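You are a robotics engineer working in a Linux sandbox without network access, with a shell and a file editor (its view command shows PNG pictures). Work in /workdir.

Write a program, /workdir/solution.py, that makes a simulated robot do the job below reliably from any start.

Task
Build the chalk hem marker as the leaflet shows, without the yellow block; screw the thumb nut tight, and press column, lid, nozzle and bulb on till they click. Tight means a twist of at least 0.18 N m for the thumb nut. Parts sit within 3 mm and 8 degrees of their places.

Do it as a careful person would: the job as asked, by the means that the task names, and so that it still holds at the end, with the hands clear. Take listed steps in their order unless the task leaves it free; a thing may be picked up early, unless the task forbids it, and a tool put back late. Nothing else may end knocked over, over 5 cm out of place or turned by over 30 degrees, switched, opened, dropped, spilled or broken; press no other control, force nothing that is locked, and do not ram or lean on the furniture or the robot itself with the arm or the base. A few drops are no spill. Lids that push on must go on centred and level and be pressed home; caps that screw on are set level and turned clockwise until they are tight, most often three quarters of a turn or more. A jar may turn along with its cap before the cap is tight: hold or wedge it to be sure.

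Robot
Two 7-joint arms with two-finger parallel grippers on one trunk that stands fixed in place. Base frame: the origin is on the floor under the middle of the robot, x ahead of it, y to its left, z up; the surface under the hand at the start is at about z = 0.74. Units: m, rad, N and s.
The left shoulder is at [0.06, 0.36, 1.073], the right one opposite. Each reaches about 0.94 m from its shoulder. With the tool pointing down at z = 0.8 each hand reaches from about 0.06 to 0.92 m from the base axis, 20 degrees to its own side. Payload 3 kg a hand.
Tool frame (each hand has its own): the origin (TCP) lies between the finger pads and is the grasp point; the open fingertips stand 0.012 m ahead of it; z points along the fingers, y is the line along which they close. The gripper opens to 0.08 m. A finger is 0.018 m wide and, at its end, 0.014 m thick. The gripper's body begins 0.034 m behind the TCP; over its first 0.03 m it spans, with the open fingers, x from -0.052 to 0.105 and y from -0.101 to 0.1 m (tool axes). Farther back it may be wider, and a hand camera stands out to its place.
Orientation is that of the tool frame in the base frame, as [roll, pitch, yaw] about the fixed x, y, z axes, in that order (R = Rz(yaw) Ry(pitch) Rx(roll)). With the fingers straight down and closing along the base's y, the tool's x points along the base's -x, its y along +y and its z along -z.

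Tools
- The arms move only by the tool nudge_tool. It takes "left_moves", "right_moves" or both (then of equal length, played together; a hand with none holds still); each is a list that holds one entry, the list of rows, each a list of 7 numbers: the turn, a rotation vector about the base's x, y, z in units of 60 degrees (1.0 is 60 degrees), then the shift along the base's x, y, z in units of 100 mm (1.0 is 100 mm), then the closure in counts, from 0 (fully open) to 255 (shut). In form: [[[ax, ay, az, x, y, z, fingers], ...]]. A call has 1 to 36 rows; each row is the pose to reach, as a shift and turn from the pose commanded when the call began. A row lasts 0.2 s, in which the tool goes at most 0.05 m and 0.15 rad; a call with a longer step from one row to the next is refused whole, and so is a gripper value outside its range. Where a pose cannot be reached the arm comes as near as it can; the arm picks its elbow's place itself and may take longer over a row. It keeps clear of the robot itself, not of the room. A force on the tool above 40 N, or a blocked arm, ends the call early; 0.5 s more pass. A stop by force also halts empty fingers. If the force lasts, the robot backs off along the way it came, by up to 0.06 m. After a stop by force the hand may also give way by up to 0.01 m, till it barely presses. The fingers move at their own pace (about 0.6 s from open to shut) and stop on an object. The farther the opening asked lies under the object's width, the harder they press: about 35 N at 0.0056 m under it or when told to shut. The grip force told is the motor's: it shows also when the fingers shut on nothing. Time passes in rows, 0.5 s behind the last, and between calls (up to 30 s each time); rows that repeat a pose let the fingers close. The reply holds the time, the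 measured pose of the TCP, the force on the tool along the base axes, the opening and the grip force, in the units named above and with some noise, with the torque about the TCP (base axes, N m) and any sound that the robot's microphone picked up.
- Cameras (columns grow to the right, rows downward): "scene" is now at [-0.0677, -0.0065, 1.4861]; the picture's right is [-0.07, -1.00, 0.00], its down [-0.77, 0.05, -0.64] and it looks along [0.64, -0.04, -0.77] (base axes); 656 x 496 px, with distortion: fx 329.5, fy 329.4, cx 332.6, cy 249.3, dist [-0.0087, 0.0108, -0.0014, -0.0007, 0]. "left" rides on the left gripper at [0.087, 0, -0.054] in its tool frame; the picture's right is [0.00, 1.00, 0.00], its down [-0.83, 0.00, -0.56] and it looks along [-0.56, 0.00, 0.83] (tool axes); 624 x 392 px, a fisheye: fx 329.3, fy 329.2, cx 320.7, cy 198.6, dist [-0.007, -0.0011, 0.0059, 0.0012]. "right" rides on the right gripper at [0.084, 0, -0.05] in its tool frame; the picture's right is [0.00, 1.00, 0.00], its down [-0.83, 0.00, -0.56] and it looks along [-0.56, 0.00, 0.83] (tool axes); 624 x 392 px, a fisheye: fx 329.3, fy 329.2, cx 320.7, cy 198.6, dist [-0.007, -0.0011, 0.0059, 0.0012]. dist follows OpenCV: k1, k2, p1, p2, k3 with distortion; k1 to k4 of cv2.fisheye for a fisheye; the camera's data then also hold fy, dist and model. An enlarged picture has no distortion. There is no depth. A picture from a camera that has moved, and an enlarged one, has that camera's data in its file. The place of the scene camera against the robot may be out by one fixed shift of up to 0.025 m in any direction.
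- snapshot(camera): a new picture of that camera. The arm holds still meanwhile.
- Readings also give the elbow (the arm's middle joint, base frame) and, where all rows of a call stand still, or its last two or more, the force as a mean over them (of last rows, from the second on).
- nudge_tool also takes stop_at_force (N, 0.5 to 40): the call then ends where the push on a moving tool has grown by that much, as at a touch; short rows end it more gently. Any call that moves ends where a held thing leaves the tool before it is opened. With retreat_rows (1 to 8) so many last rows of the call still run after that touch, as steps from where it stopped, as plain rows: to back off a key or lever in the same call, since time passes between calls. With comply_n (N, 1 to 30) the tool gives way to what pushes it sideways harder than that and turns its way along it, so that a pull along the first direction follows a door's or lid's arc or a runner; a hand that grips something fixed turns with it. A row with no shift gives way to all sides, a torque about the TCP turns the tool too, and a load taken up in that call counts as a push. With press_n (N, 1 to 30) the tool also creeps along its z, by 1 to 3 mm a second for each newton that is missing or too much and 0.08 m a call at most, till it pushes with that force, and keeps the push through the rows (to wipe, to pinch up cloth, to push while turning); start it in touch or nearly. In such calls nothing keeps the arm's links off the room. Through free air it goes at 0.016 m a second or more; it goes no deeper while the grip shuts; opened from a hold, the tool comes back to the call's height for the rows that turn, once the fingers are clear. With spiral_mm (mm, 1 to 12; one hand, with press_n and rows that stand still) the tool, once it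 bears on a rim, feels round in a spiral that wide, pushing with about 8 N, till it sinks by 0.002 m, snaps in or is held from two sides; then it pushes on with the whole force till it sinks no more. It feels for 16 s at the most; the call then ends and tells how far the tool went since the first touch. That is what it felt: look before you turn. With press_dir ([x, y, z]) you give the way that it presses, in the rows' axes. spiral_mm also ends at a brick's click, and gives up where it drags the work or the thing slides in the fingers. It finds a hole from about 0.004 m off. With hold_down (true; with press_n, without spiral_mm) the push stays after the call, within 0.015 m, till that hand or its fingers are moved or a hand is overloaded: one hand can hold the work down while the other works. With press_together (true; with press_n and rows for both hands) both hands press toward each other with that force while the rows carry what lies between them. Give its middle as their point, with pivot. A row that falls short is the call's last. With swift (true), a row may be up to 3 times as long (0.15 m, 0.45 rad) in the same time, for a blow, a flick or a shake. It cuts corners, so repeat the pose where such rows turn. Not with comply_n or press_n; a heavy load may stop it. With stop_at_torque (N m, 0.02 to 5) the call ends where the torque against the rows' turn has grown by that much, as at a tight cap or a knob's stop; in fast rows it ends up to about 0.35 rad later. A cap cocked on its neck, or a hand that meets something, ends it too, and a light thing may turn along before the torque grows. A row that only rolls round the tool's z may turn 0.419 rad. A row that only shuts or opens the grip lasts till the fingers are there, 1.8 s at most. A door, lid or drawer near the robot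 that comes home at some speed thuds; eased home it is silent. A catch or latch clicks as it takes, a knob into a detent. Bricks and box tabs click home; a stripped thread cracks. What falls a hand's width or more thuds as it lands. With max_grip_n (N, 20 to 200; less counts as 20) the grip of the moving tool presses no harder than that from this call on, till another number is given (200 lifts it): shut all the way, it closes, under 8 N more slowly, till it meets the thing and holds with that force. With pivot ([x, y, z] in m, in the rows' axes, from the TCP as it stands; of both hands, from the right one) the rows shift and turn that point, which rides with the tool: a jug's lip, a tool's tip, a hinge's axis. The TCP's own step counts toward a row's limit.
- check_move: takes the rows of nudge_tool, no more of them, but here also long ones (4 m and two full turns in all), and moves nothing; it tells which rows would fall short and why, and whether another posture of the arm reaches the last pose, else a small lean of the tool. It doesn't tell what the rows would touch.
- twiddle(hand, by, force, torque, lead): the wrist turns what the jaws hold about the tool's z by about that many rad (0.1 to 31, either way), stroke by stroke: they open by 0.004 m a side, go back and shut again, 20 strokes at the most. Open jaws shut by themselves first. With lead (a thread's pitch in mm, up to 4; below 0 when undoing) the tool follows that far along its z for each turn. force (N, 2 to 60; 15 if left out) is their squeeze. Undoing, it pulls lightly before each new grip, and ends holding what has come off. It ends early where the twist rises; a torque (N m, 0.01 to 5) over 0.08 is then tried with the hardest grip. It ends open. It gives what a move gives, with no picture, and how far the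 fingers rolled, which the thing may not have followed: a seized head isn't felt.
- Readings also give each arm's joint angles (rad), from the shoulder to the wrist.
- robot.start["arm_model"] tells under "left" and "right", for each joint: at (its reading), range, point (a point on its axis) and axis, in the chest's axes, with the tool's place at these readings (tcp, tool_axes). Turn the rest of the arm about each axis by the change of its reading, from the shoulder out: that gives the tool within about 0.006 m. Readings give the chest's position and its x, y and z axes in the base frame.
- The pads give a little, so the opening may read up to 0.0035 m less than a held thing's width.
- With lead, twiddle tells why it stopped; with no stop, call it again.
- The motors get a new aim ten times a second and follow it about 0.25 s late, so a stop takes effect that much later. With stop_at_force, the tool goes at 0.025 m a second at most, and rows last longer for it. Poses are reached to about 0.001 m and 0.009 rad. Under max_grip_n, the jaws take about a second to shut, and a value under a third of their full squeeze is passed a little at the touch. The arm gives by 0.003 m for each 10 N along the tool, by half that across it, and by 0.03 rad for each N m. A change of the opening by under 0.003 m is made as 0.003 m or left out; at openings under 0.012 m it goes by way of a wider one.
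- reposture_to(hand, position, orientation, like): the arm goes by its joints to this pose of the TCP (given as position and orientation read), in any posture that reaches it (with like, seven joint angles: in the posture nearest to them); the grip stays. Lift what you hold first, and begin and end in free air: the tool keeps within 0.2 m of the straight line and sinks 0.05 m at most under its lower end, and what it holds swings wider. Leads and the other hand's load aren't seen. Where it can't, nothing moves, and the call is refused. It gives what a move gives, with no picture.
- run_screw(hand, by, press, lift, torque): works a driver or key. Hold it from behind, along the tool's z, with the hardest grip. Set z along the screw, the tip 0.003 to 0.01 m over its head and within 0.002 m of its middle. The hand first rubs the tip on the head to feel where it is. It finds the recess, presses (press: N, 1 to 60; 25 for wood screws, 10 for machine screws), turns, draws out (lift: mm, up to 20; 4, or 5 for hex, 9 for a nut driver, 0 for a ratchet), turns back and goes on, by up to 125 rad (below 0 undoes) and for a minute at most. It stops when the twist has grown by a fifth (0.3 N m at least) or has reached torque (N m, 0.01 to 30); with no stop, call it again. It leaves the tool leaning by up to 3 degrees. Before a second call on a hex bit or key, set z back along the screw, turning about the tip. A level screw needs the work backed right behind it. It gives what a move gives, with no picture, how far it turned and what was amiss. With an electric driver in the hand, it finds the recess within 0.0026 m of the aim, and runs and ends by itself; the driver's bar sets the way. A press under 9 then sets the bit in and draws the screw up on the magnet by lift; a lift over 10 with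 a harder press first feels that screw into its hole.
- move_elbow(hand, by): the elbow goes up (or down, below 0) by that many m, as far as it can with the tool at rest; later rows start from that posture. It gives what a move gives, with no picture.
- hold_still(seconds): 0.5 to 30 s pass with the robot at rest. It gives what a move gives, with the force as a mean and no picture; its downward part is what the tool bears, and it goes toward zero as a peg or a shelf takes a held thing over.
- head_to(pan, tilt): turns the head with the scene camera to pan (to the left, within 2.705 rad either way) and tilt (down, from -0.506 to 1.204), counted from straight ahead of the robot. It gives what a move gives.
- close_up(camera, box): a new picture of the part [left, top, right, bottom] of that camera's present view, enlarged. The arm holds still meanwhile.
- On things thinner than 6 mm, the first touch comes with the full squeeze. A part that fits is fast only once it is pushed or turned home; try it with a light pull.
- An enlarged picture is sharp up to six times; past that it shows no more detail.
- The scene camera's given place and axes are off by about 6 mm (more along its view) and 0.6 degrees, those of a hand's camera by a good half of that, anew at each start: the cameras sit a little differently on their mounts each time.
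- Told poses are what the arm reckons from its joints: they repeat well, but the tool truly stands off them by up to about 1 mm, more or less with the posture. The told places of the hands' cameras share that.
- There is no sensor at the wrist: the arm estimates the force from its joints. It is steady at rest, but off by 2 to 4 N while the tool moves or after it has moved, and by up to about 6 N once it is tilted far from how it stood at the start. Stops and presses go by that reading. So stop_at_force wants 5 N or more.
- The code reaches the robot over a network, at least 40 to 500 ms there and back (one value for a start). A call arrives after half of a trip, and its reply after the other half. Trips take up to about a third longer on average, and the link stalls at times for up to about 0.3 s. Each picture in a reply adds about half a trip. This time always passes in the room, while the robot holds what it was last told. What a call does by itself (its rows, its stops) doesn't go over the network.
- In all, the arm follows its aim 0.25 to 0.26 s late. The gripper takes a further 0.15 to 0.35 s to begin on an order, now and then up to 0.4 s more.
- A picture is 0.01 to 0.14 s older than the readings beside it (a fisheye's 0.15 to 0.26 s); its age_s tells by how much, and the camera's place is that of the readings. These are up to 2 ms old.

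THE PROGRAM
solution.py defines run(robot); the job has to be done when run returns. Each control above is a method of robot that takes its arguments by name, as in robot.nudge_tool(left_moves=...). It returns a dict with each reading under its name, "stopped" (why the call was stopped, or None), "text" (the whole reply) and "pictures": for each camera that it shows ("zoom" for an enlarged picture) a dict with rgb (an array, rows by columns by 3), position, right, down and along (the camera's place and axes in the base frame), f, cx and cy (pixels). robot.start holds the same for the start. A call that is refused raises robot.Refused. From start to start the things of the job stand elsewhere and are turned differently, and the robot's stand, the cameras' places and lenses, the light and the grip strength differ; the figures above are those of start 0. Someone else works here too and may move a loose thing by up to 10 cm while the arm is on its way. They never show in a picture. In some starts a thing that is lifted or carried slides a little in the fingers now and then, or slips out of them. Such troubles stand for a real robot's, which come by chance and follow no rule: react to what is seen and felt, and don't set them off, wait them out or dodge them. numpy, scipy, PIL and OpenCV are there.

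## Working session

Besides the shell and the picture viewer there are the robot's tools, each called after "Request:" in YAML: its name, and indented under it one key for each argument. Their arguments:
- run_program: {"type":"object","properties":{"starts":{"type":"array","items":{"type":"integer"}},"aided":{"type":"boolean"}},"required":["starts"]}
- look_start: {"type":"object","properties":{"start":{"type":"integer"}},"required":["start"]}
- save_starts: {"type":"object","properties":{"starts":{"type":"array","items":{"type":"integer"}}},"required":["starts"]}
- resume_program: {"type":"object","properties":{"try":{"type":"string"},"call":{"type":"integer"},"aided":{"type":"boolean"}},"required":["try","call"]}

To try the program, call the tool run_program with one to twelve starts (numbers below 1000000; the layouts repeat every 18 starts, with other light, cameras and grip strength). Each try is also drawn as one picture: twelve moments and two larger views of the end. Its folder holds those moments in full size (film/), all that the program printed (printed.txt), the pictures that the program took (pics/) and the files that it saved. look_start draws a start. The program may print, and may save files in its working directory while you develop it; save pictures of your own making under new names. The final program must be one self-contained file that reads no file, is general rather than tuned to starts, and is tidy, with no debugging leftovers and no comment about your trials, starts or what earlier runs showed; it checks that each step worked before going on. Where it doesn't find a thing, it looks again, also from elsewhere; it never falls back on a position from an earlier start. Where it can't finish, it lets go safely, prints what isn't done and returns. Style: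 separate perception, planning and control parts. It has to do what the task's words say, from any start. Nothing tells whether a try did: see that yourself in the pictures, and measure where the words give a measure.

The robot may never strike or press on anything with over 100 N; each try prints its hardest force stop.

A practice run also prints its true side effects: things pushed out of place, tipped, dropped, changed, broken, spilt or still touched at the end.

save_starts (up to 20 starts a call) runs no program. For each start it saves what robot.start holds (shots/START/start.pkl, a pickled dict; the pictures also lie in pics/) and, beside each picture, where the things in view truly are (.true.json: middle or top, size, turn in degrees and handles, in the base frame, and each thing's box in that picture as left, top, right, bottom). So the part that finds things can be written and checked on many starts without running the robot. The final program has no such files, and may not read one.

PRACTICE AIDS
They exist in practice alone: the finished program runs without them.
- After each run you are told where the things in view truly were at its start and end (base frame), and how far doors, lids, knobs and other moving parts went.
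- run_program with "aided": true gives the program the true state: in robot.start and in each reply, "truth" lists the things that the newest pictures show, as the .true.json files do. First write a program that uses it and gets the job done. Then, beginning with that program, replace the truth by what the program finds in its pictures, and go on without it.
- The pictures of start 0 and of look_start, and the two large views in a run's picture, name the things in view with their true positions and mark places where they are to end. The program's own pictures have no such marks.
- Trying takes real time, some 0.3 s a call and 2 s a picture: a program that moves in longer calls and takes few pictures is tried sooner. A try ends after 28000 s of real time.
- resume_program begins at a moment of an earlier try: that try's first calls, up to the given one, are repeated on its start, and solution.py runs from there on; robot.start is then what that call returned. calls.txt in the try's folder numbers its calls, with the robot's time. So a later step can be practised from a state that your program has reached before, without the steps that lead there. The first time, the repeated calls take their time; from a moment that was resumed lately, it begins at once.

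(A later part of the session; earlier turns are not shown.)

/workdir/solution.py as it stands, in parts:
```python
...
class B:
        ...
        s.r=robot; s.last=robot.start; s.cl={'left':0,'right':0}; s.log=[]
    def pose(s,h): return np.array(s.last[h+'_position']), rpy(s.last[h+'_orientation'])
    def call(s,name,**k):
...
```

View /workdir/dev/a.png

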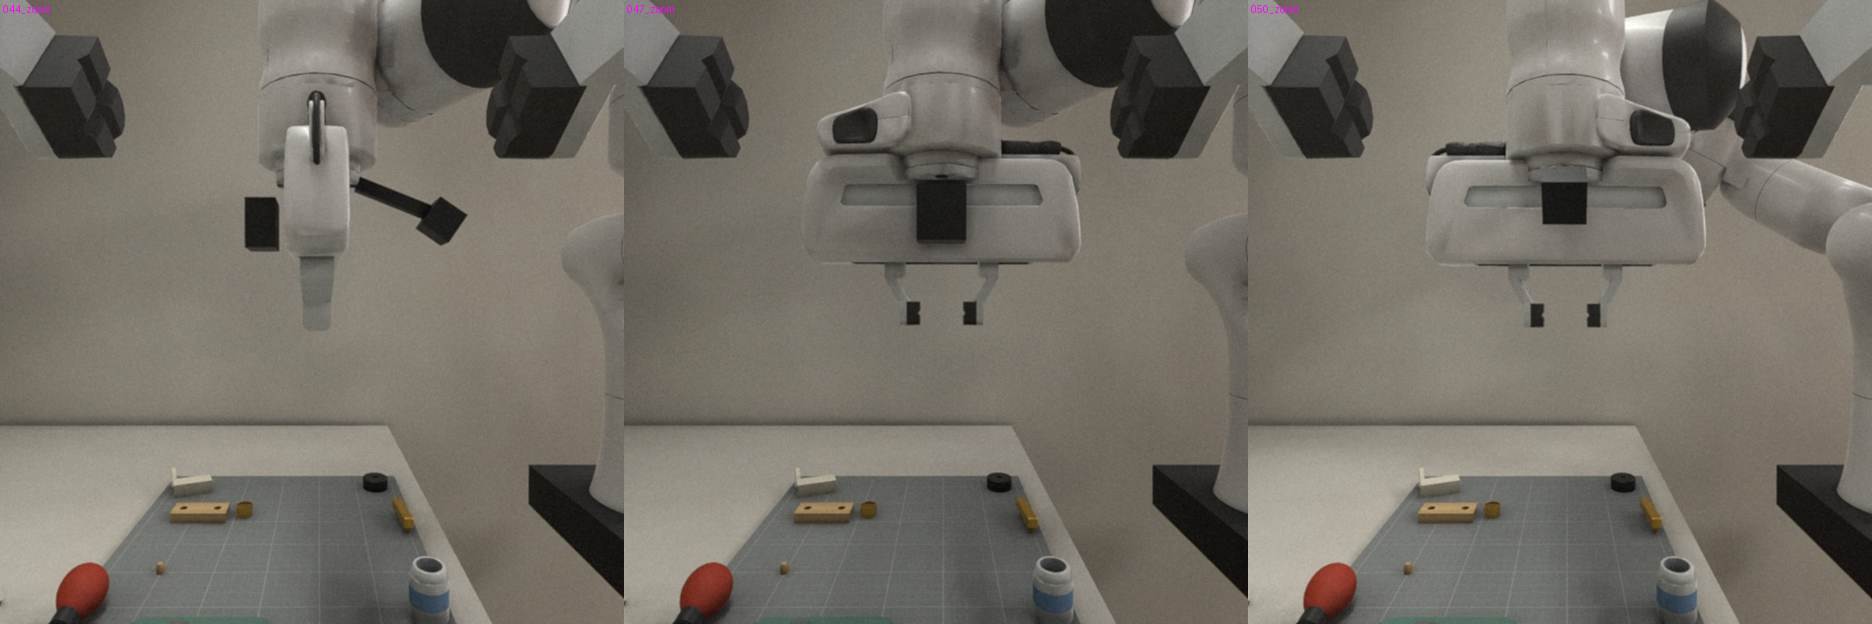

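View /workdir/dev/b.png

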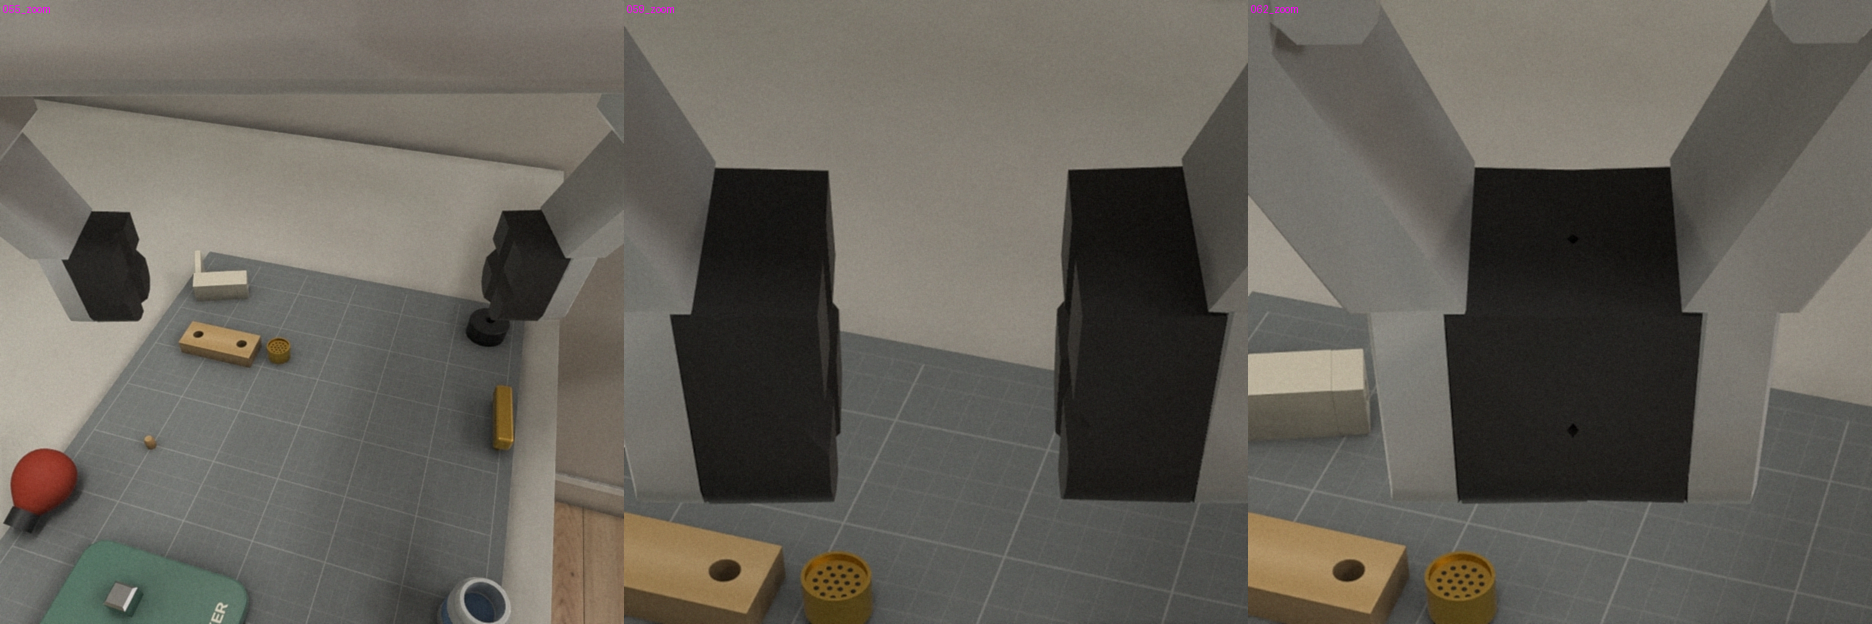

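```bash
cd /workdir; mkdir -p src
cat > src/00_head.py <<'EOF'
"""Builds the chalk hem marker with two arms.

The file has five parts: geometry (frames and the shapes of all things),
perception (finding those shapes in pictures), planning (reach, clearance,
grasps and views), control (moving the arms) and the job itself.
Lengths are in metres, except in the tables of shapes, which are in mm.
"""
import itertools
from dataclasses import dataclass, field

import cv2
import numpy as np
from scipy.spatial.transform import Rotation

MM = 0.001
DEG = np.pi / 180
HANDS = ("left", "right")
X, Y, Z = np.eye(3)


EOF
cat > src/10_frames.py <<'EOF'
# =============================================================================
# Geometry: frames
# =============================================================================

def unit(v):
    return v / np.maximum(np.linalg.norm(v, axis=-1, keepdims=True), 1e-12)


def turn(vector):
    """Rotation matrix of a rotation vector."""
    return Rotation.from_rotvec(vector).as_matrix()


def turn_vector(matrix):
    return Rotation.from_matrix(matrix).as_rotvec()


def swing(a, b):
    """The shortest rotation that takes direction a to direction b."""
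    axis = np.cross(a, b)
    return turn(unit(axis) * np.arctan2(np.linalg.norm(axis), np.dot(a, b)))


def frame(position=(0, 0, 0), rotation=None):
    pose = np.eye(4)
    pose[:3, 3] = position
    if rotation is not None:
        pose[:3, :3] = rotation
    return pose


def inverse(pose):
    return frame(-pose[:3, :3].T @ pose[:3, 3], pose[:3, :3].T)


def carry(pose, points):
    """Points given in a frame, expressed in that frame's parent."""
    return np.asarray(points) @ pose[:3, :3].T + pose[:3, 3]


def shifted(pose, shift):
    return frame(pose[:3, 3] + shift, pose[:3, :3])


def turned(pose, rotation, about):
    """The pose after a rotation about a point, both in the parent frame."""
    return frame(about + rotation @ (pose[:3, 3] - about), rotation @ pose[:3, :3])


def angle_between(a, b):
    return float(np.arccos(np.clip(np.dot(unit(a), unit(b)), -1, 1)))


def heading(pose):
    return float(np.arctan2(pose[1, 0], pose[0, 0]))


def ramp(value, low, high):
    """0 at low, 1 at high, linear between; low may be the larger."""
    return np.clip((value - low) / (high - low), 0, 1)


EOF
cat > src/20_mesh.py <<'EOF'
# =============================================================================
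# Geometry: shapes
# =============================================================================

COLOURS = ("any", "red", "blue", "brass", "green", "black", "cream", "white", "wood")


def disc(radius, sides=32):
    angles = np.arange(sides) * 2 * np.pi / sides
    return radius * np.c_[np.cos(angles), np.sin(angles)]


def oblong(half_x, half_y=None, corner=0.0):
    half_y = half_x if half_y is None else half_y
    signs = np.array([[1, 1], [-1, 1], [-1, -1], [1, -1]])
    if not corner:
        return signs * [half_x, half_y]
    arcs = disc(corner, 20)
    return np.array([sign * [half_x - corner, half_y - corner] + arcs[(5 * k + j) % 20]
                     for k, sign in enumerate(signs) for j in range(6)])


def loft(sections, colour, at=(0, 0), fillet=0.0, hollow=False):
    """A solid through (outline, height) sections, given from below, outside first.

    A hollow solid closes back onto its first section, any other gets two caps.
    colour is one name, or one for each band between sections.
    """
    rings = [np.c_[np.asarray(outline, float) + at, np.full(len(outline), z)]
             for outline, z in sections]
    colours = [colour] * (len(rings) - 1) if isinstance(colour, str) else list(colour)
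    if hollow:
        rings, colours = rings + rings[:1], colours + colours[:1]
    else:
        caps = [np.tile(ring.mean(0), (len(ring), 1)) for ring in (rings[0], rings[-1])]
        rings, colours = caps[:1] + rings + caps[1:], colours[:1] + colours + colours[-1:]
    return np.array(rings) * MM, [COLOURS.index(c) for c in colours], fillet * MM


def lathe(profile, colour, outline=disc, **options):
    """A loft whose sections are one outline at the (size, height) pairs of a profile."""
    return loft([(outline(size), z) for size, z in profile], colour, **options)


def prism(outline, bottom, top, colour, **options):
    return loft([(outline, bottom), (outline, top)], colour, **options)


class Shape:
    """A union of lofts, as triangles, as edges that a camera can see, and as surface points."""

    def __init__(self, *solids, spacing=2.5 * MM):
        triangles, colours, edges = [], [], []
        for rings, band_colours, fillet in solids:
            a, b = rings[:-1], np.roll(rings[:-1], -1, 1)
            d, c = rings[1:], np.roll(rings[1:], -1, 1)
            normal = unit(np.cross(c - a, d - b))
            colour = np.repeat(np.array(band_colours)[:, None], rings.shape[1], 1)
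            for corners in ((a, b, c), (a, c, d)):
                triangles.append(np.stack(corners, 2).reshape(-1, 3, 3))
                colours.append(colour.ravel())
            for end, axis in ((b, 0), (d, 1)):
                pair = normal, np.roll(normal, 1, axis)
                tints = colour, np.roll(colour, 1, axis)
                convex = np.sum(((a + b + c + d) / 4 - a) * pair[1], -1) < 1e-9
                edges.append(np.dstack([a, end, *pair, *tints, convex, fillet * convex]).reshape(-1, 16))
        triangles, colours, edges = map(np.concatenate, (triangles, colours, edges))
        area = np.cross(triangles[:, 1] - triangles[:, 0], triangles[:, 2] - triangles[:, 0]) / 2
        real = np.linalg.norm(area, axis=1) > 1e-12
        self.triangles, self.normals = triangles[real], unit(area[real])
        self._keep_edges(edges)
        self._spread_points(np.linalg.norm(area[real], axis=1), colours[real], spacing)
        self.corners = np.unique(self.triangles.reshape(-1, 3).round(7), axis=0)
        self.middle = (self.corners.min(0) + self.corners.max(0)) / 2
        self.radius = np.linalg.norm(self.corners - self.middle, axis=1).max()

    def _keep_edges(self, edges):
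        bend = np.sum(edges[:, 6:9] * edges[:, 9:12], 1)
        painted = edges[:, 12] != edges[:, 13]
        long = np.linalg.norm(edges[:, :3] - edges[:, 3:6], axis=1) > 1e-6
        keep = long & (painted | (bend < 0.9999))
        edges = edges[keep]
        self.edge_ends = edges[:, :6].reshape(-1, 2, 3)
        self.edge_normals = edges[:, 6:12].reshape(-1, 2, 3)
        self.edge_colours = edges[:, 12:14].astype(int)
        self.edge_convex = edges[:, 14] > 0
        self.edge_fillet = edges[:, 15]
        self.edge_crease = (painted | (bend < np.cos(35 * DEG)))[keep]

    def _spread_points(self, areas, colours, spacing):
        count = int(areas.sum() / spacing ** 2) + 1
        steps = np.arange(count)
        face = np.searchsorted(np.cumsum(areas), (steps + 0.5) / count * areas.sum())
        share = (steps[:, None] * [0.7548776662, 0.5698402910] + 0.5) % 1
        share = np.where(share.sum(1, keepdims=True) > 1, 1 - share, share)
        a, b, c = self.triangles[face].transpose(1, 0, 2)
        self.points = a + share[:, :1] * (b - a) + share[:, 1:] * (c - a)
        self.point_normals, self.point_colours = self.normals[face], colours[face]


EOF
cat > src/30_fit.py <<'EOF'
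# =============================================================================
# Perception: pictures and edge fitting
# =============================================================================

def colour_likeness(rgb):
    """How much white-balanced pixels (board grey = 1) look like each of COLOURS, from 0 to 1."""
    hsv = cv2.cvtColor(np.ascontiguousarray(rgb, np.float32), cv2.COLOR_RGB2HSV)
    hue, sat, value = hsv[..., 0], hsv[..., 1], hsv[..., 2]

    def near(middle, width):
        return ramp(np.abs((hue - middle + 180) % 360 - 180), width + 8, width)

    lit = ramp(value, 0.08, 0.18)
    return np.stack([
        np.ones_like(hue),
        near(3, 12) * ramp(sat, 0.35, 0.5) * lit,
        near(215, 18) * ramp(sat, 0.18, 0.32) * lit,
        near(42, 9) * ramp(sat, 0.45, 0.6) * lit,
        near(150, 28) * ramp(sat, 0.1, 0.18) * lit,
        ramp(value, 0.7, 0.45) * np.maximum(ramp(sat, 0.45, 0.3), 1 - lit),
        near(38, 18) * ramp(sat, 0.05, 0.1) * ramp(sat, 0.45, 0.35) * ramp(value, 0.3, 0.5),
        ramp(sat, 0.25, 0.15) * ramp(value, 0.45, 0.8),
        near(32, 6) * ramp(sat, 0.25, 0.35) * lit], -1)


class View:
    """An enlarged picture with its camera's pose, and the hand that it was taken from."""

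    def __init__(self, picture, tool, mount, grey=(128, 128, 128), hand_bodies=()):
        self.f = picture["f"]
        self.centre = np.array([picture["cx"], picture["cy"]])
        self.image = cv2.GaussianBlur(picture["rgb"].astype(np.float32), (0, 0), 0.9)
        self.size = np.array(self.image.shape[1::-1])
        self.tool, self.mount = tool, mount
        self.grey = np.asarray(grey, np.float32)
        self.hand_bodies = list(hand_bodies)

    @property
    def camera(self):
        return self.tool @ self.mount

    def project(self, points):
        local = carry(inverse(self.camera), points)
        return self.f * local[..., :2] / np.maximum(local[..., 2:], 1e-3) + self.centre

    def rays(self, pixels):
        flat = (np.asarray(pixels, float) - self.centre) / self.f
        return np.concatenate([flat, np.ones_like(flat[..., :1])], -1) @ self.camera[:3, :3].T

    def at_height(self, pixels, z):
        rays, eye = self.rays(pixels), self.camera[:3, 3]
        return eye + rays * (z - eye[2]) / np.minimum(rays[..., 2:], -1e-3)

    def inside(self, pixels, border=3):
        return np.all((pixels >= border) & (pixels < self.size - border), -1)

    def pixel_size(self, point):
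        return max(carry(inverse(self.camera), point)[2], 1e-3) / self.f

    def sample(self, pixels):
        pixels = pixels.astype(np.float32)
        return cv2.remap(self.image, pixels[..., 0], pixels[..., 1], cv2.INTER_LINEAR,
                         borderMode=cv2.BORDER_REPLICATE)


def hidden(eye, points, bodies):
    """Which points the (shape, pose) bodies hide from the eye."""
    result = np.zeros(len(points), bool)
    for shape, pose in bodies:
        back = inverse(pose)
        origin = carry(back, eye)
        rays = (points - eye) @ pose[:3, :3]
        centre = shape.middle - origin
        along = np.clip(rays @ centre / np.sum(rays * rays, 1), 0, 1)
        near = np.linalg.norm(rays * along[:, None] - centre, axis=1) < shape.radius
        near = np.flatnonzero(near & ~result)
        if not len(near):
            continue
        corners = shape.triangles - origin
        depth = np.sum(corners[:, 0] * shape.normals, 1)
        front = depth < 0
        corners, rays = corners[front], rays[near].astype(np.float32)
        hit = rays @ shape.normals[front].T.astype(np.float32) < depth[front]
        for k in range(3):
            hit &= rays @ np.cross(corners[:, k], corners[:, k - 1]).T.astype(np.float32) >= 0
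        result[near] = hit.any(1)
    return result


def edge_points(shape, index, share, eye):
    """Where a shape's edges show from an eye in its frame, allowing for their fillets."""
    start, end = shape.edge_ends[index].transpose(1, 0, 2)
    sharp = start + share[:, None] * (end - start)
    first, second = shape.edge_normals[index].transpose(1, 0, 2)
    outward, tangent = unit(first + second), unit(end - start)
    across = unit(np.cross(tangent, eye - sharp))
    across *= np.where(np.sum(across * outward, 1) < 0, -1, 1)[:, None]
    rim = np.sum(first * (eye - sharp), 1) * np.sum(second * (eye - sharp), 1) < 0
    fillet = shape.edge_fillet[index, None]
    axis = sharp - outward * fillet / np.maximum(np.sum(outward * first, 1), 0.3)[:, None]
    return axis + fillet * np.where(rim[:, None], across, outward), sharp + 0.15 * MM * outward, across, rim


@dataclass
class Outline:
    """Points on the visible edges of a shape in one view."""
    index: np.ndarray       # which edge of the shape
    share: np.ndarray       # how far along that edge
    points: np.ndarray      # in the shape's frame
    pixels: np.ndarray
    normals: np.ndarray     # in the picture; outward on a rim
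    rim: np.ndarray         # the surface turns away here
    colours: np.ndarray     # of the faces that meet here


def outline(shape, pose, view, others=(), count=260):
    """Samples the edges that a shape shows in a view, where neither it nor others hide them."""
    eye = carry(inverse(pose), view.camera[:3, 3])
    facing = np.einsum("efk,ek->ef", shape.edge_normals, eye - shape.edge_ends[:, 0]) > 0
    shows = np.where(facing.all(1), shape.edge_crease, facing.any(1) & shape.edge_convex)
    ends = view.project(carry(pose, shape.edge_ends))
    lengths = np.minimum(np.linalg.norm(ends[:, 1] - ends[:, 0], axis=1), 2000) * shows
    total = np.cumsum(lengths)
    count = int(np.clip(total[-1] / 2.5, 2, 1.6 * count))
    marks = (np.arange(count) + 0.5) / count * total[-1]
    index = np.minimum(np.searchsorted(total, marks), len(total) - 1)
    share = 1 - (total[index] - marks) / np.maximum(lengths[index], 1e-9)
    points, lifted, across, rim = edge_points(shape, index, share, eye)
    pixels = view.project(carry(pose, points))
    tangents = unit(ends[index, 1] - ends[index, 0])
    normals = np.c_[tangents[:, 1], -tangents[:, 0]]
    out = view.project(carry(pose, points + 0.1 * MM * across)) - pixels
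    normals *= np.where(np.sum(normals * out, 1) < 0, -1, 1)[:, None]
    keep = np.flatnonzero(view.inside(pixels))
    lifted = carry(pose, lifted + 0.3 * MM * unit(eye - lifted))[keep]
    keep = keep[~hidden(view.camera[:3, 3], lifted, [(shape, pose), *others, *view.hand_bodies])]
    return Outline(index[keep], share[keep], points[keep], pixels[keep], normals[keep], rim[keep],
                   shape.edge_colours[index[keep]])


def edge_candidates(view, line, reach, keep=4):
    """The picture's best edges within reach pixels across each outline point: offsets and weights."""
    step = max(1.0, reach / 14)
    offsets = np.arange(-int(reach / step) - 3, int(reach / step) + 4) * step
    along = np.c_[-line.normals[:, 1], line.normals[:, 0]]
    across = line.pixels[:, None] + offsets[:, None] * line.normals[:, None]
    profile = np.mean([view.sample(across + k * along[:, None]) for k in (-3, -1.5, 0, 1.5, 3)], 0)
    slope = np.zeros(profile.shape[:2], np.float32)
    slope[:, 1:-1] = np.linalg.norm(profile[:, 2:] - profile[:, :-2], axis=2) / 2
    before, here, after = slope[:, 2:-4], slope[:, 3:-3], slope[:, 4:-2]
    peak = (here >= before) & (here > after) & view.inside(across[:, 3:-3], 1)
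    fine = 0.5 * (before - after) / np.minimum(before - 2 * here + after, -1e-6)
    likeness = np.take_along_axis(colour_likeness(profile / view.grey), line.colours[:, None], 2).max(2)
    inner, outer = likeness[:, :-6], likeness[:, 6:]
    match = np.where(line.rim[:, None], inner * (1 - 0.3 * outer), 0.7 * np.maximum(inner, outer))
    strength = np.maximum(here - 1.0, 0)
    weights = peak * strength / (strength + 3.0) * (0.15 + 0.85 * match)
    best = np.argsort(-weights, 1)[:, :keep]
    places = offsets[3:-3] + np.clip(fine, -1, 1) * step
    return np.take_along_axis(places, best, 1), np.take_along_axis(weights, best, 1)


class Matches:
    """The picture edges near one shape's outline in one view, as terms of a least-squares fit."""

    def __init__(self, shape, pose, view, others, reach):
        self.view, self.reach = view, reach
        self.line = outline(shape, pose, view, others)
        self.count = len(self.line.points)
        if self.count:
            self.offsets, self.weights = edge_candidates(view, self.line, reach)

    def residuals(self, pose, sigma):
        """Distances in pixels to the likeliest edges, their weights, and the gradient of each distance."""
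        line, camera = self.line, self.view.camera
        points = carry(pose, line.points)
        local = carry(inverse(camera), points)
        moved = np.sum((self.view.project(points) - line.pixels) * line.normals, 1)
        errors = self.offsets - moved[:, None]
        weights = self.weights / (1 + (errors / sigma) ** 2) ** 2
        rows, best = np.arange(self.count), weights.argmax(1)
        slant = np.sum(line.normals * local[:, :2], 1) / local[:, 2]
        gradient = (np.c_[line.normals, -slant] * self.view.f / local[:, 2:]) @ camera[:3, :3].T
        return errors[rows, best], weights[rows, best], points, gradient

    def support(self, pose, tolerance):
        """For each outline point, how well a picture edge bears it out (0 to 1)."""
        _, weights, _, _ = self.residuals(pose, 2 * tolerance)
        return ramp(weights, 0.03, 0.3)


@dataclass
class Fit:
    pose: np.ndarray
    support: float = 0.0    # share of the outline that the pictures bear out
    count: int = 0
    spread: np.ndarray = None   # covariance of shift and turn


def fit_pose(shape, pose, views, slack, others=(), reach=3 * MM, prior=None, axes=None, pivot=None):
    """Moves a shape till its edges lie on those of the pictures.

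    slack holds the expected errors of the prior pose: three shifts of the pivot
    and three turns, along the given axes. reach is how far edges are sought.
    """
    prior = pose if prior is None else prior
    pivot = shape.middle if pivot is None else pivot
    scale = np.kron(np.eye(2), np.eye(3) if axes is None else axes.T) / np.asarray(slack)[:, None]
    stiffness = scale.T @ scale
    sizes = [view.pixel_size(carry(pose, pivot)) for view in views]
    floor = 3.0 * min(sizes)
    reaches = [reach]
    while reaches[-1] > floor:
        reaches.append(max(reaches[-1] * 0.45, floor))
    normal = stiffness
    for span in reaches + [floor]:
        sets = [Matches(shape, pose, view, others, max(span / size, 3.0)) for view, size in zip(views, sizes)]
        sets = [m for m in sets if m.count >= 8]
        for narrowing in (0.8, 0.6, 0.45, 0.35):
            middle = carry(pose, pivot)
            drift = np.r_[middle - carry(prior, pivot), turn_vector(pose[:3, :3] @ prior[:3, :3].T)]
            normal, pull = stiffness.copy(), -stiffness @ drift
            for matches in sets:
                sigma = max(matches.reach * narrowing, 1.2)
                errors, weights, points, gradient = matches.residuals(pose, sigma)
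                rows = np.c_[gradient, np.cross(points - middle, gradient)]
                weighted = rows.T * weights / (1.5 * sigma) ** 2
                normal += weighted @ rows
                pull += weighted @ errors
            step = np.linalg.solve(normal, pull)
            pose = shifted(turned(pose, turn(step[3:]), middle), step[:3])
    if not sets:
        return Fit(pose, spread=np.linalg.inv(normal))
    support = np.concatenate([m.support(pose, max(1.0, 0.15 * MM / m.view.pixel_size(middle))) for m in sets])
    return Fit(pose, float(support.mean()), len(support), np.linalg.inv(normal))


EOF
cat > dev/tools.py <<'EOF'
import sys,glob,pickle,json,time
sys.path.insert(0,'/workdir/dev')
def load(upto=99):
    src=''.join(open(f).read() for f in sorted(glob.glob('/workdir/src/*.py')) if int(f.split('/')[-1][:2])<=upto)
    open('/workdir/dev/_sol.py','w').write(src)
    import importlib,_sol
    return importlib.reload(_sol)
import numpy as np, cv2
def campose(p):
    R=np.array([p['right'],p['down'],p['along']],float).T
    u,_,v=np.linalg.svd(R); T=np.eye(4); T[:3,:3]=u@v; T[:3,3]=p['position']; return T
def overlay(S,view,bodies,scale=1,crop=True,raw=None,count=500):
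    im=np.clip(view.image if raw is None else raw,0,255).astype(np.uint8)
    im=cv2.resize(im,None,fx=scale,fy=scale,interpolation=cv2.INTER_CUBIC); P=[]
    for i,(sh,T) in enumerate(bodies):
        l=S.outline(sh,T,view,[b for j,b in enumerate(bodies) if j!=i],count=count)
        for p,r in zip(l.pixels,l.rim):
            q=(p+0.5)*scale-0.5; P.append(q)
            cv2.circle(im,(int(q[0]*16),int(q[1]*16)),10,(0,255,0) if r else (255,0,255),-1,cv2.LINE_AA,4)
    if crop and P:
        P=np.array(P); c=(P.min(0)+P.max(0))/2; h=(P.max(0)-P.min(0)).max()/2+15
        x0,y0=np.maximum(c-h,0).astype(int); im=im[y0:int(c[1]+h),x0:int(c[0]+h)]
    return im
def sheet(ims,out,cols=3,w=500,labels=None):
    rows=(len(ims)+cols-1)//cols; M=np.zeros((rows*w,cols*w,3),np.uint8)
    for k,i in enumerate(ims):
        s=w/max(i.shape[:2]); i=cv2.resize(np.ascontiguousarray(i),None,fx=s,fy=s,interpolation=cv2.INTER_AREA if s<1 else cv2.INTER_CUBIC)[:w,:w]
        i=np.ascontiguousarray(i[::-1,::-1])
        if labels: cv2.putText(i,str(labels[k]),(3,14),0,0.45,(255,255,0),1,cv2.LINE_AA)
        M[(k//cols)*w:(k//cols)*w+i.shape[0],(k%cols)*w:(k%cols)*w+i.shape[1]]=i
    cv2.imwrite(out,M[...,::-1])
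EOF
cd dev; python3 - <<'EOF'
from tools import *
s,log=pickle.load(open('../runs/004_start0/log.pkl','rb'))
# rectified top views of the carriage for hand measuring
S=load()
ims=[]
for k,z in ((20,0.754),(18,0.754)):
    p=log[k]['pic']; v=S.View(p,campose(p),np.eye(4))
    T=S.frame([0.436,-0.014,z],S.turn([0,0,np.radians(-43)]))
    g=np.stack(np.meshgrid(np.arange(-70,70,0.2),np.arange(50,-50,-0.2)),-1)*1e-3
    im=v.sample(v.project(S.carry(T,np.dstack([g,0*g[...,0]])))).astype(np.uint8)
    for x in range(0,700,50): cv2.line(im,(x,0),(x,8),(255,255,0)); cv2.putText(im,str(x//5-70),(x,20),0,.35,(255,255,0))
    for y in range(0,500,50): cv2.line(im,(0,y),(8,y),(255,255,0)); cv2.putText(im,str(50-y//5),(10,y+4),0,.35,(255,255,0))
    ims.append(im)
cv2.imwrite('a.png',np.hstack(ims)[...,::-1])
EOF
```

```text
(no output)
```

View /workdir/dev/a.png

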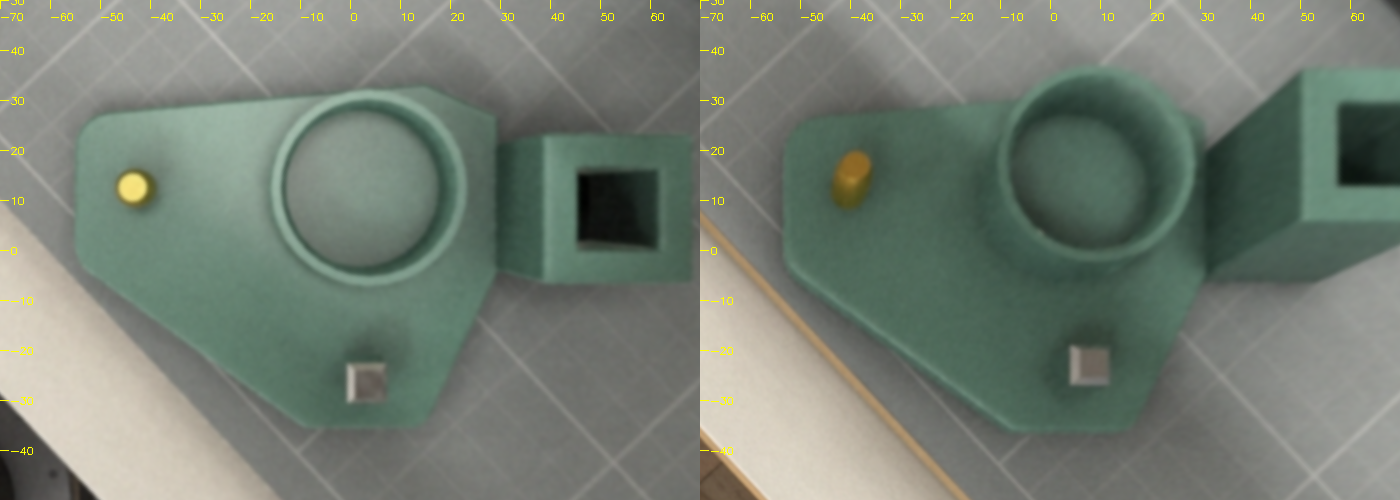

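```bash
cd /workdir/dev; cat > pm.py <<'EOF'
from tools import *
S=load(30)
from _sol import *
def block(h):
    def f(p): return Shape(lathe([(p['o'],0),(p['o'],p['h']),(p['i'],p['h']),(p['i'],0)],h,oblong,fillet=0.6,hollow=True),spacing=.02)
    return f
def lid(p): return Shape(lathe([(p['r'],0),(p['r'],p['h']-p['c']),(p['r']-p['c'],p['h']),(p['i2'],p['h']),(p['i'],p['h']-p['c2']),(p['i'],10),(14,10),(14,0)],'black',hollow=True),spacing=.02)
def jar(p): return Shape(lathe([(p['r'],0),(p['r'],p['b0']),(p['r'],p['b1']),(p['r'],p['s']),(p['n'],p['s']),(p['n'],p['h']-p['c']),(p['n']-p['c'],p['h']),(p['i'],p['h']),(p['i'],p['l'])],['white','blue','white','white','white','white','white','white'],fillet=0),spacing=.02)
def sieve(p): return Shape(lathe([(p['r'],0),(p['r'],p['h']),(p['i'],p['h']),(p['i'],p['l'])],'brass'),spacing=.02)
def pipe(p): return Shape(prism(oblong(p['w'],p['l']),p['z'],p['h'],'brass',fillet=p['f']),*[lathe([(p['t'],0),(p['r'],p['c']),(p['r'],p['z'])],'brass',at=(0,s*p['d'])) for s in (1,-1)],spacing=.02)
def gon(r): 
    c=disc(r,12); return np.array([c[k]+(c[(k+1)%12]-c[k])*j/3 for k in range(12) for j in range(3)])
def nut(p): return Shape(loft([(gon(p['r']),0),(gon(p['r']),p['h']),(disc(p['i'],36),p['h']),(disc(p['i'],36),0)],'brass',hollow=True),spacing=.02)
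def nozzle(p):
    fan=np.array([[p['f0'],-p['w']],[-p['f0'],-p['w']],[-p['f1'],-p['l']+p['e']],[-p['f1'],-p['l']],[p['f1'],-p['l']],[p['f1'],-p['l']+p['e']]])
    sq=np.array([oblong(p['w'])[k]+(oblong(p['w'])[(k+1)%4]-oblong(p['w'])[k])*j/6 for k in range(4) for j in range(6)])
    c=lambda r: np.roll(disc(r,24),-3,0)
    return Shape(loft([(sq,0),(sq,p['h']),(c(p['i2']),p['h']),(c(p['i']),p['h']-1),(c(p['i']),p['h']-9)],'cream',fillet=0.0),prism(fan,p['z0'],p['z1'],'cream',fillet=p['fil']),spacing=.02)
BZ=[11,14,18,23,28,33,38,43,47,51,54]
def bulb(p): return Shape(lathe([(p['n'],0),(p['n'],p['nh']),(7,p['nh']+.01)]+[(p['r%d'%i],z) for i,z in enumerate(BZ) if i]+[(3,p['h'])],['black','black']+['red']*len(BZ)),spacing=.02)
def peg(w,c,z0,z1,at): return lathe([(w,z0),(w,z1-c),(w-c,z1)],'any',oblong,at=at)
def base(p): return Shape(prism(oblong(p['a'],p['b'],p['c']),0,p['h'],'green',fillet=p['f']),peg(p['w'],p['pc'],p['h'],p['ph'],(p['x'],p['y'])),spacing=.02)
def carriage(p):
    pl=np.array([[p['x%d'%i],p['y%d'%i]] for i in range(8)])
    return Shape(lathe([(p['o'],0),(p['o'],p['h']),(p['i'],p['h']),(p['i'],0)],'green',oblong,fillet=0.8,hollow=True),
      prism(pl,0,p['t'],'green',fillet=1),
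      lathe([(p['co'],p['t']),(p['co'],p['ch']),(p['ci2'],p['ch']),(p['ci'],p['ch']-1),(p['ci'],p['t'])],'green',at=(p['cx'],0),hollow=True),
      peg(p['w'],p['pc'],p['t'],p['ph'],(p['cx'],p['ny'])),
      lathe([(p['br'],p['t']),(p['br'],p['bh']-1.5),(p['br']-1,p['bh'])],'brass',at=(p['bx'],0)),spacing=.02)
def column(p): return Shape(prism(oblong(p['fo']),0,p['fh'],'any',fillet=p['ff']),lathe([(p['w'],p['fh']),(p['w'],p['s']),(p['w2'],p['t'])],'cream',oblong),lathe([(p['r'],p['t']),(p['r'],p['h']-p['c']),(p['r']-p['c'],p['h'])],'any'),spacing=.02)
M={
'lid':(lid,dict(r=17,h=15,c=.8,i2=4,i=3.2,c2=1)),
'jar':(jar,dict(r=16,b0=10,b1=26,s=33,n=13.5,h=42,c=1,i=10.8,l=25)),
'sieve':(sieve,dict(r=10,h=13,i=9,l=10)),
'pipe':(pipe,dict(w=6,l=27,z=8,h=20,f=1.5,t=1.5,r=2.7,c=1.5,d=20)),
'nut':(nut,dict(r=15,h=11,i=3.3)),
'blue':(block('blue'),dict(o=13,h=28,i=7.5)),
'red':(block('red'),dict(o=13,h=14,i=7.5)),
'sleeve':(block('black'),dict(o=12,h=22,i=7.5)),
'nozzle':(nozzle,dict(w=8,h=49,f0=5,f1=13,l=37,e=2,z0=0.5,z1=6.5,i2=4,i=3.2,fil=1)),
'bulb':(bulb,dict(n=8,nh=11,h=56,**{'r%d'%i:r for i,r in enumerate([8,10,13,16,18,19,19,17.5,15.5,12,7.5]) if i})),
'base':(base,dict(a=80,b=55,c=10,h=14,f=2,w=6,pc=1,ph=28,x=50,y=25)),
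'carriage':(carriage,dict(o=13,h=30,i=7.3,t=5,co=18.5,ch=15,ci2=17,ci=16.5,cx=-42,w=4,pc=1,ph=14,ny=-38,br=3.5,bh=15,bx=-85,
   **{k+str(i):v for i,q in enumerate([(-13,16),(-27,22),(-94,17),(-98,12),(-98,-12),(-53,-46),(-27,-46),(-13,-16)]) for k,v in zip('xy',q)})),
'column':(column,dict(fo=14,fh=18,ff=.8,w=7,s=107,w2=5,t=110,r=3,h=125,c=.8)),
}
EOF
cat > t1.py <<'EOF'
from pm import *
s,log=pickle.load(open('../runs/004_start0/log.pkl','rb'))
N={'jar lid':'lid','feed pipe':'pipe','chalk jar':'jar','chalk sieve':'sieve','fan nozzle':'nozzle','puffer bulb':'bulb','marker carriage':'carriage','peg':'base','base':'base','blue gauge block':'blue','thumb nut':'nut','coltop':'column','col':'column'}
tr={o['name']:o for o in s['truth']}
def Rz(d): return turn([0,0,d*DEG])
def init(n,sh):
    name={v:k for k,v in N.items()}[n]; name={'base':'hem marker base','col':'scale column'}.get(name,name)
    o=tr[name]; R=Rz(o['yaw'])
    if n=='nozzle': R=Rz(-158)@turn([0,90*DEG,0])
    if n=='nozzle': R=np.array([[0,0,1],[np.cos(112*DEG),np.sin(112*DEG),0],[np.cos(202*DEG),np.sin(202*DEG),0]]).T
    if n=='bulb': R=Rz(-86)@turn([0,78*DEG,0])
    T=frame(np.array(o['centre'])-R@sh.middle,R)
    return T
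if __name__=='__main__':
  ims=[];lab=[]
  for n in ['lid','pipe','jar','sieve','nozzle','bulb','carriage','base','blue','nut','column']:
    sh=M[n][0](M[n][1]); T=init(n,sh)
    vs=[View(l['pic'],campose(l['pic']),np.eye(4),(140,142,140)) for l in log if N.get(l['name'])==n]
    for v in vs[:2]:
        t=time.time(); f=fit_pose(sh,T,[v],[.005]*3+[.1]*3,reach=.005)
        print(n,round(f.support,2),f.count,round(time.time()-t,2),np.round((f.pose[:3,3]-T[:3,3])*1e3,1))
        ims.append(overlay(S,v,[(sh,f.pose)])); lab.append(n)
  sheet(ims,'a.png',6,310,lab)
EOF
python3 t1.py
```

```text
lid 0.81 363 0.03 [ 5.4 -2.6 -9.5]
lid 0.83 351 0.03 [ 3.8  6.4 -6.2]
pipe 0.69 337 0.03 [  7.2  -2.4 -12.3]
pipe 0.54 314 0.03 [ 2.   1.7 -4. ]
jar 0.59 383 0.03 [ 7.4 -2.5 -9.8]
jar 0.49 368 0.03 [ 2.9  0.9 -4.1]
sieve 0.84 414 0.03 [  9.3  -2.6 -14.3]
sieve 0.81 412 0.03 [  4.6  11.8 -10.4]
nozzle 0.67 379 0.03 [-0.2 -4.1  3. ]
nozzle 0.6 392 0.02 [ 2.7  2.2 -5.4]
bulb 0.78 386 0.03 [ 5.5 -2.3 -4.6]
bulb 0.96 296 0.03 [ 5.7  6.4 -6.6]
carriage 0.64 379 0.02 [ 1.6 -1.1 -2. ]
carriage 0.63 364 0.02 [ 2.4  0.4 -4.3]
base 0.45 104 0.02 [-1.8  0.2 -0.7]
base 0.4 116 0.02 [ 0.4  3.5 -0.6]
blue 0.51 369 0.03 [-0.5 -0.4  2.2]
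blue 0.99 362 0.03 [3.1 3.4 1.7]
nut 0.92 392 0.03 [-1.3  4.7  3.2]
nut 0.9 395 0.03 [3.2 4.1 2.4]
column 0.37 175 0.02 [0.1 0.6 1.3]
column 0.57 388 0.02 [ 3.6  2.6 -0.4]
```

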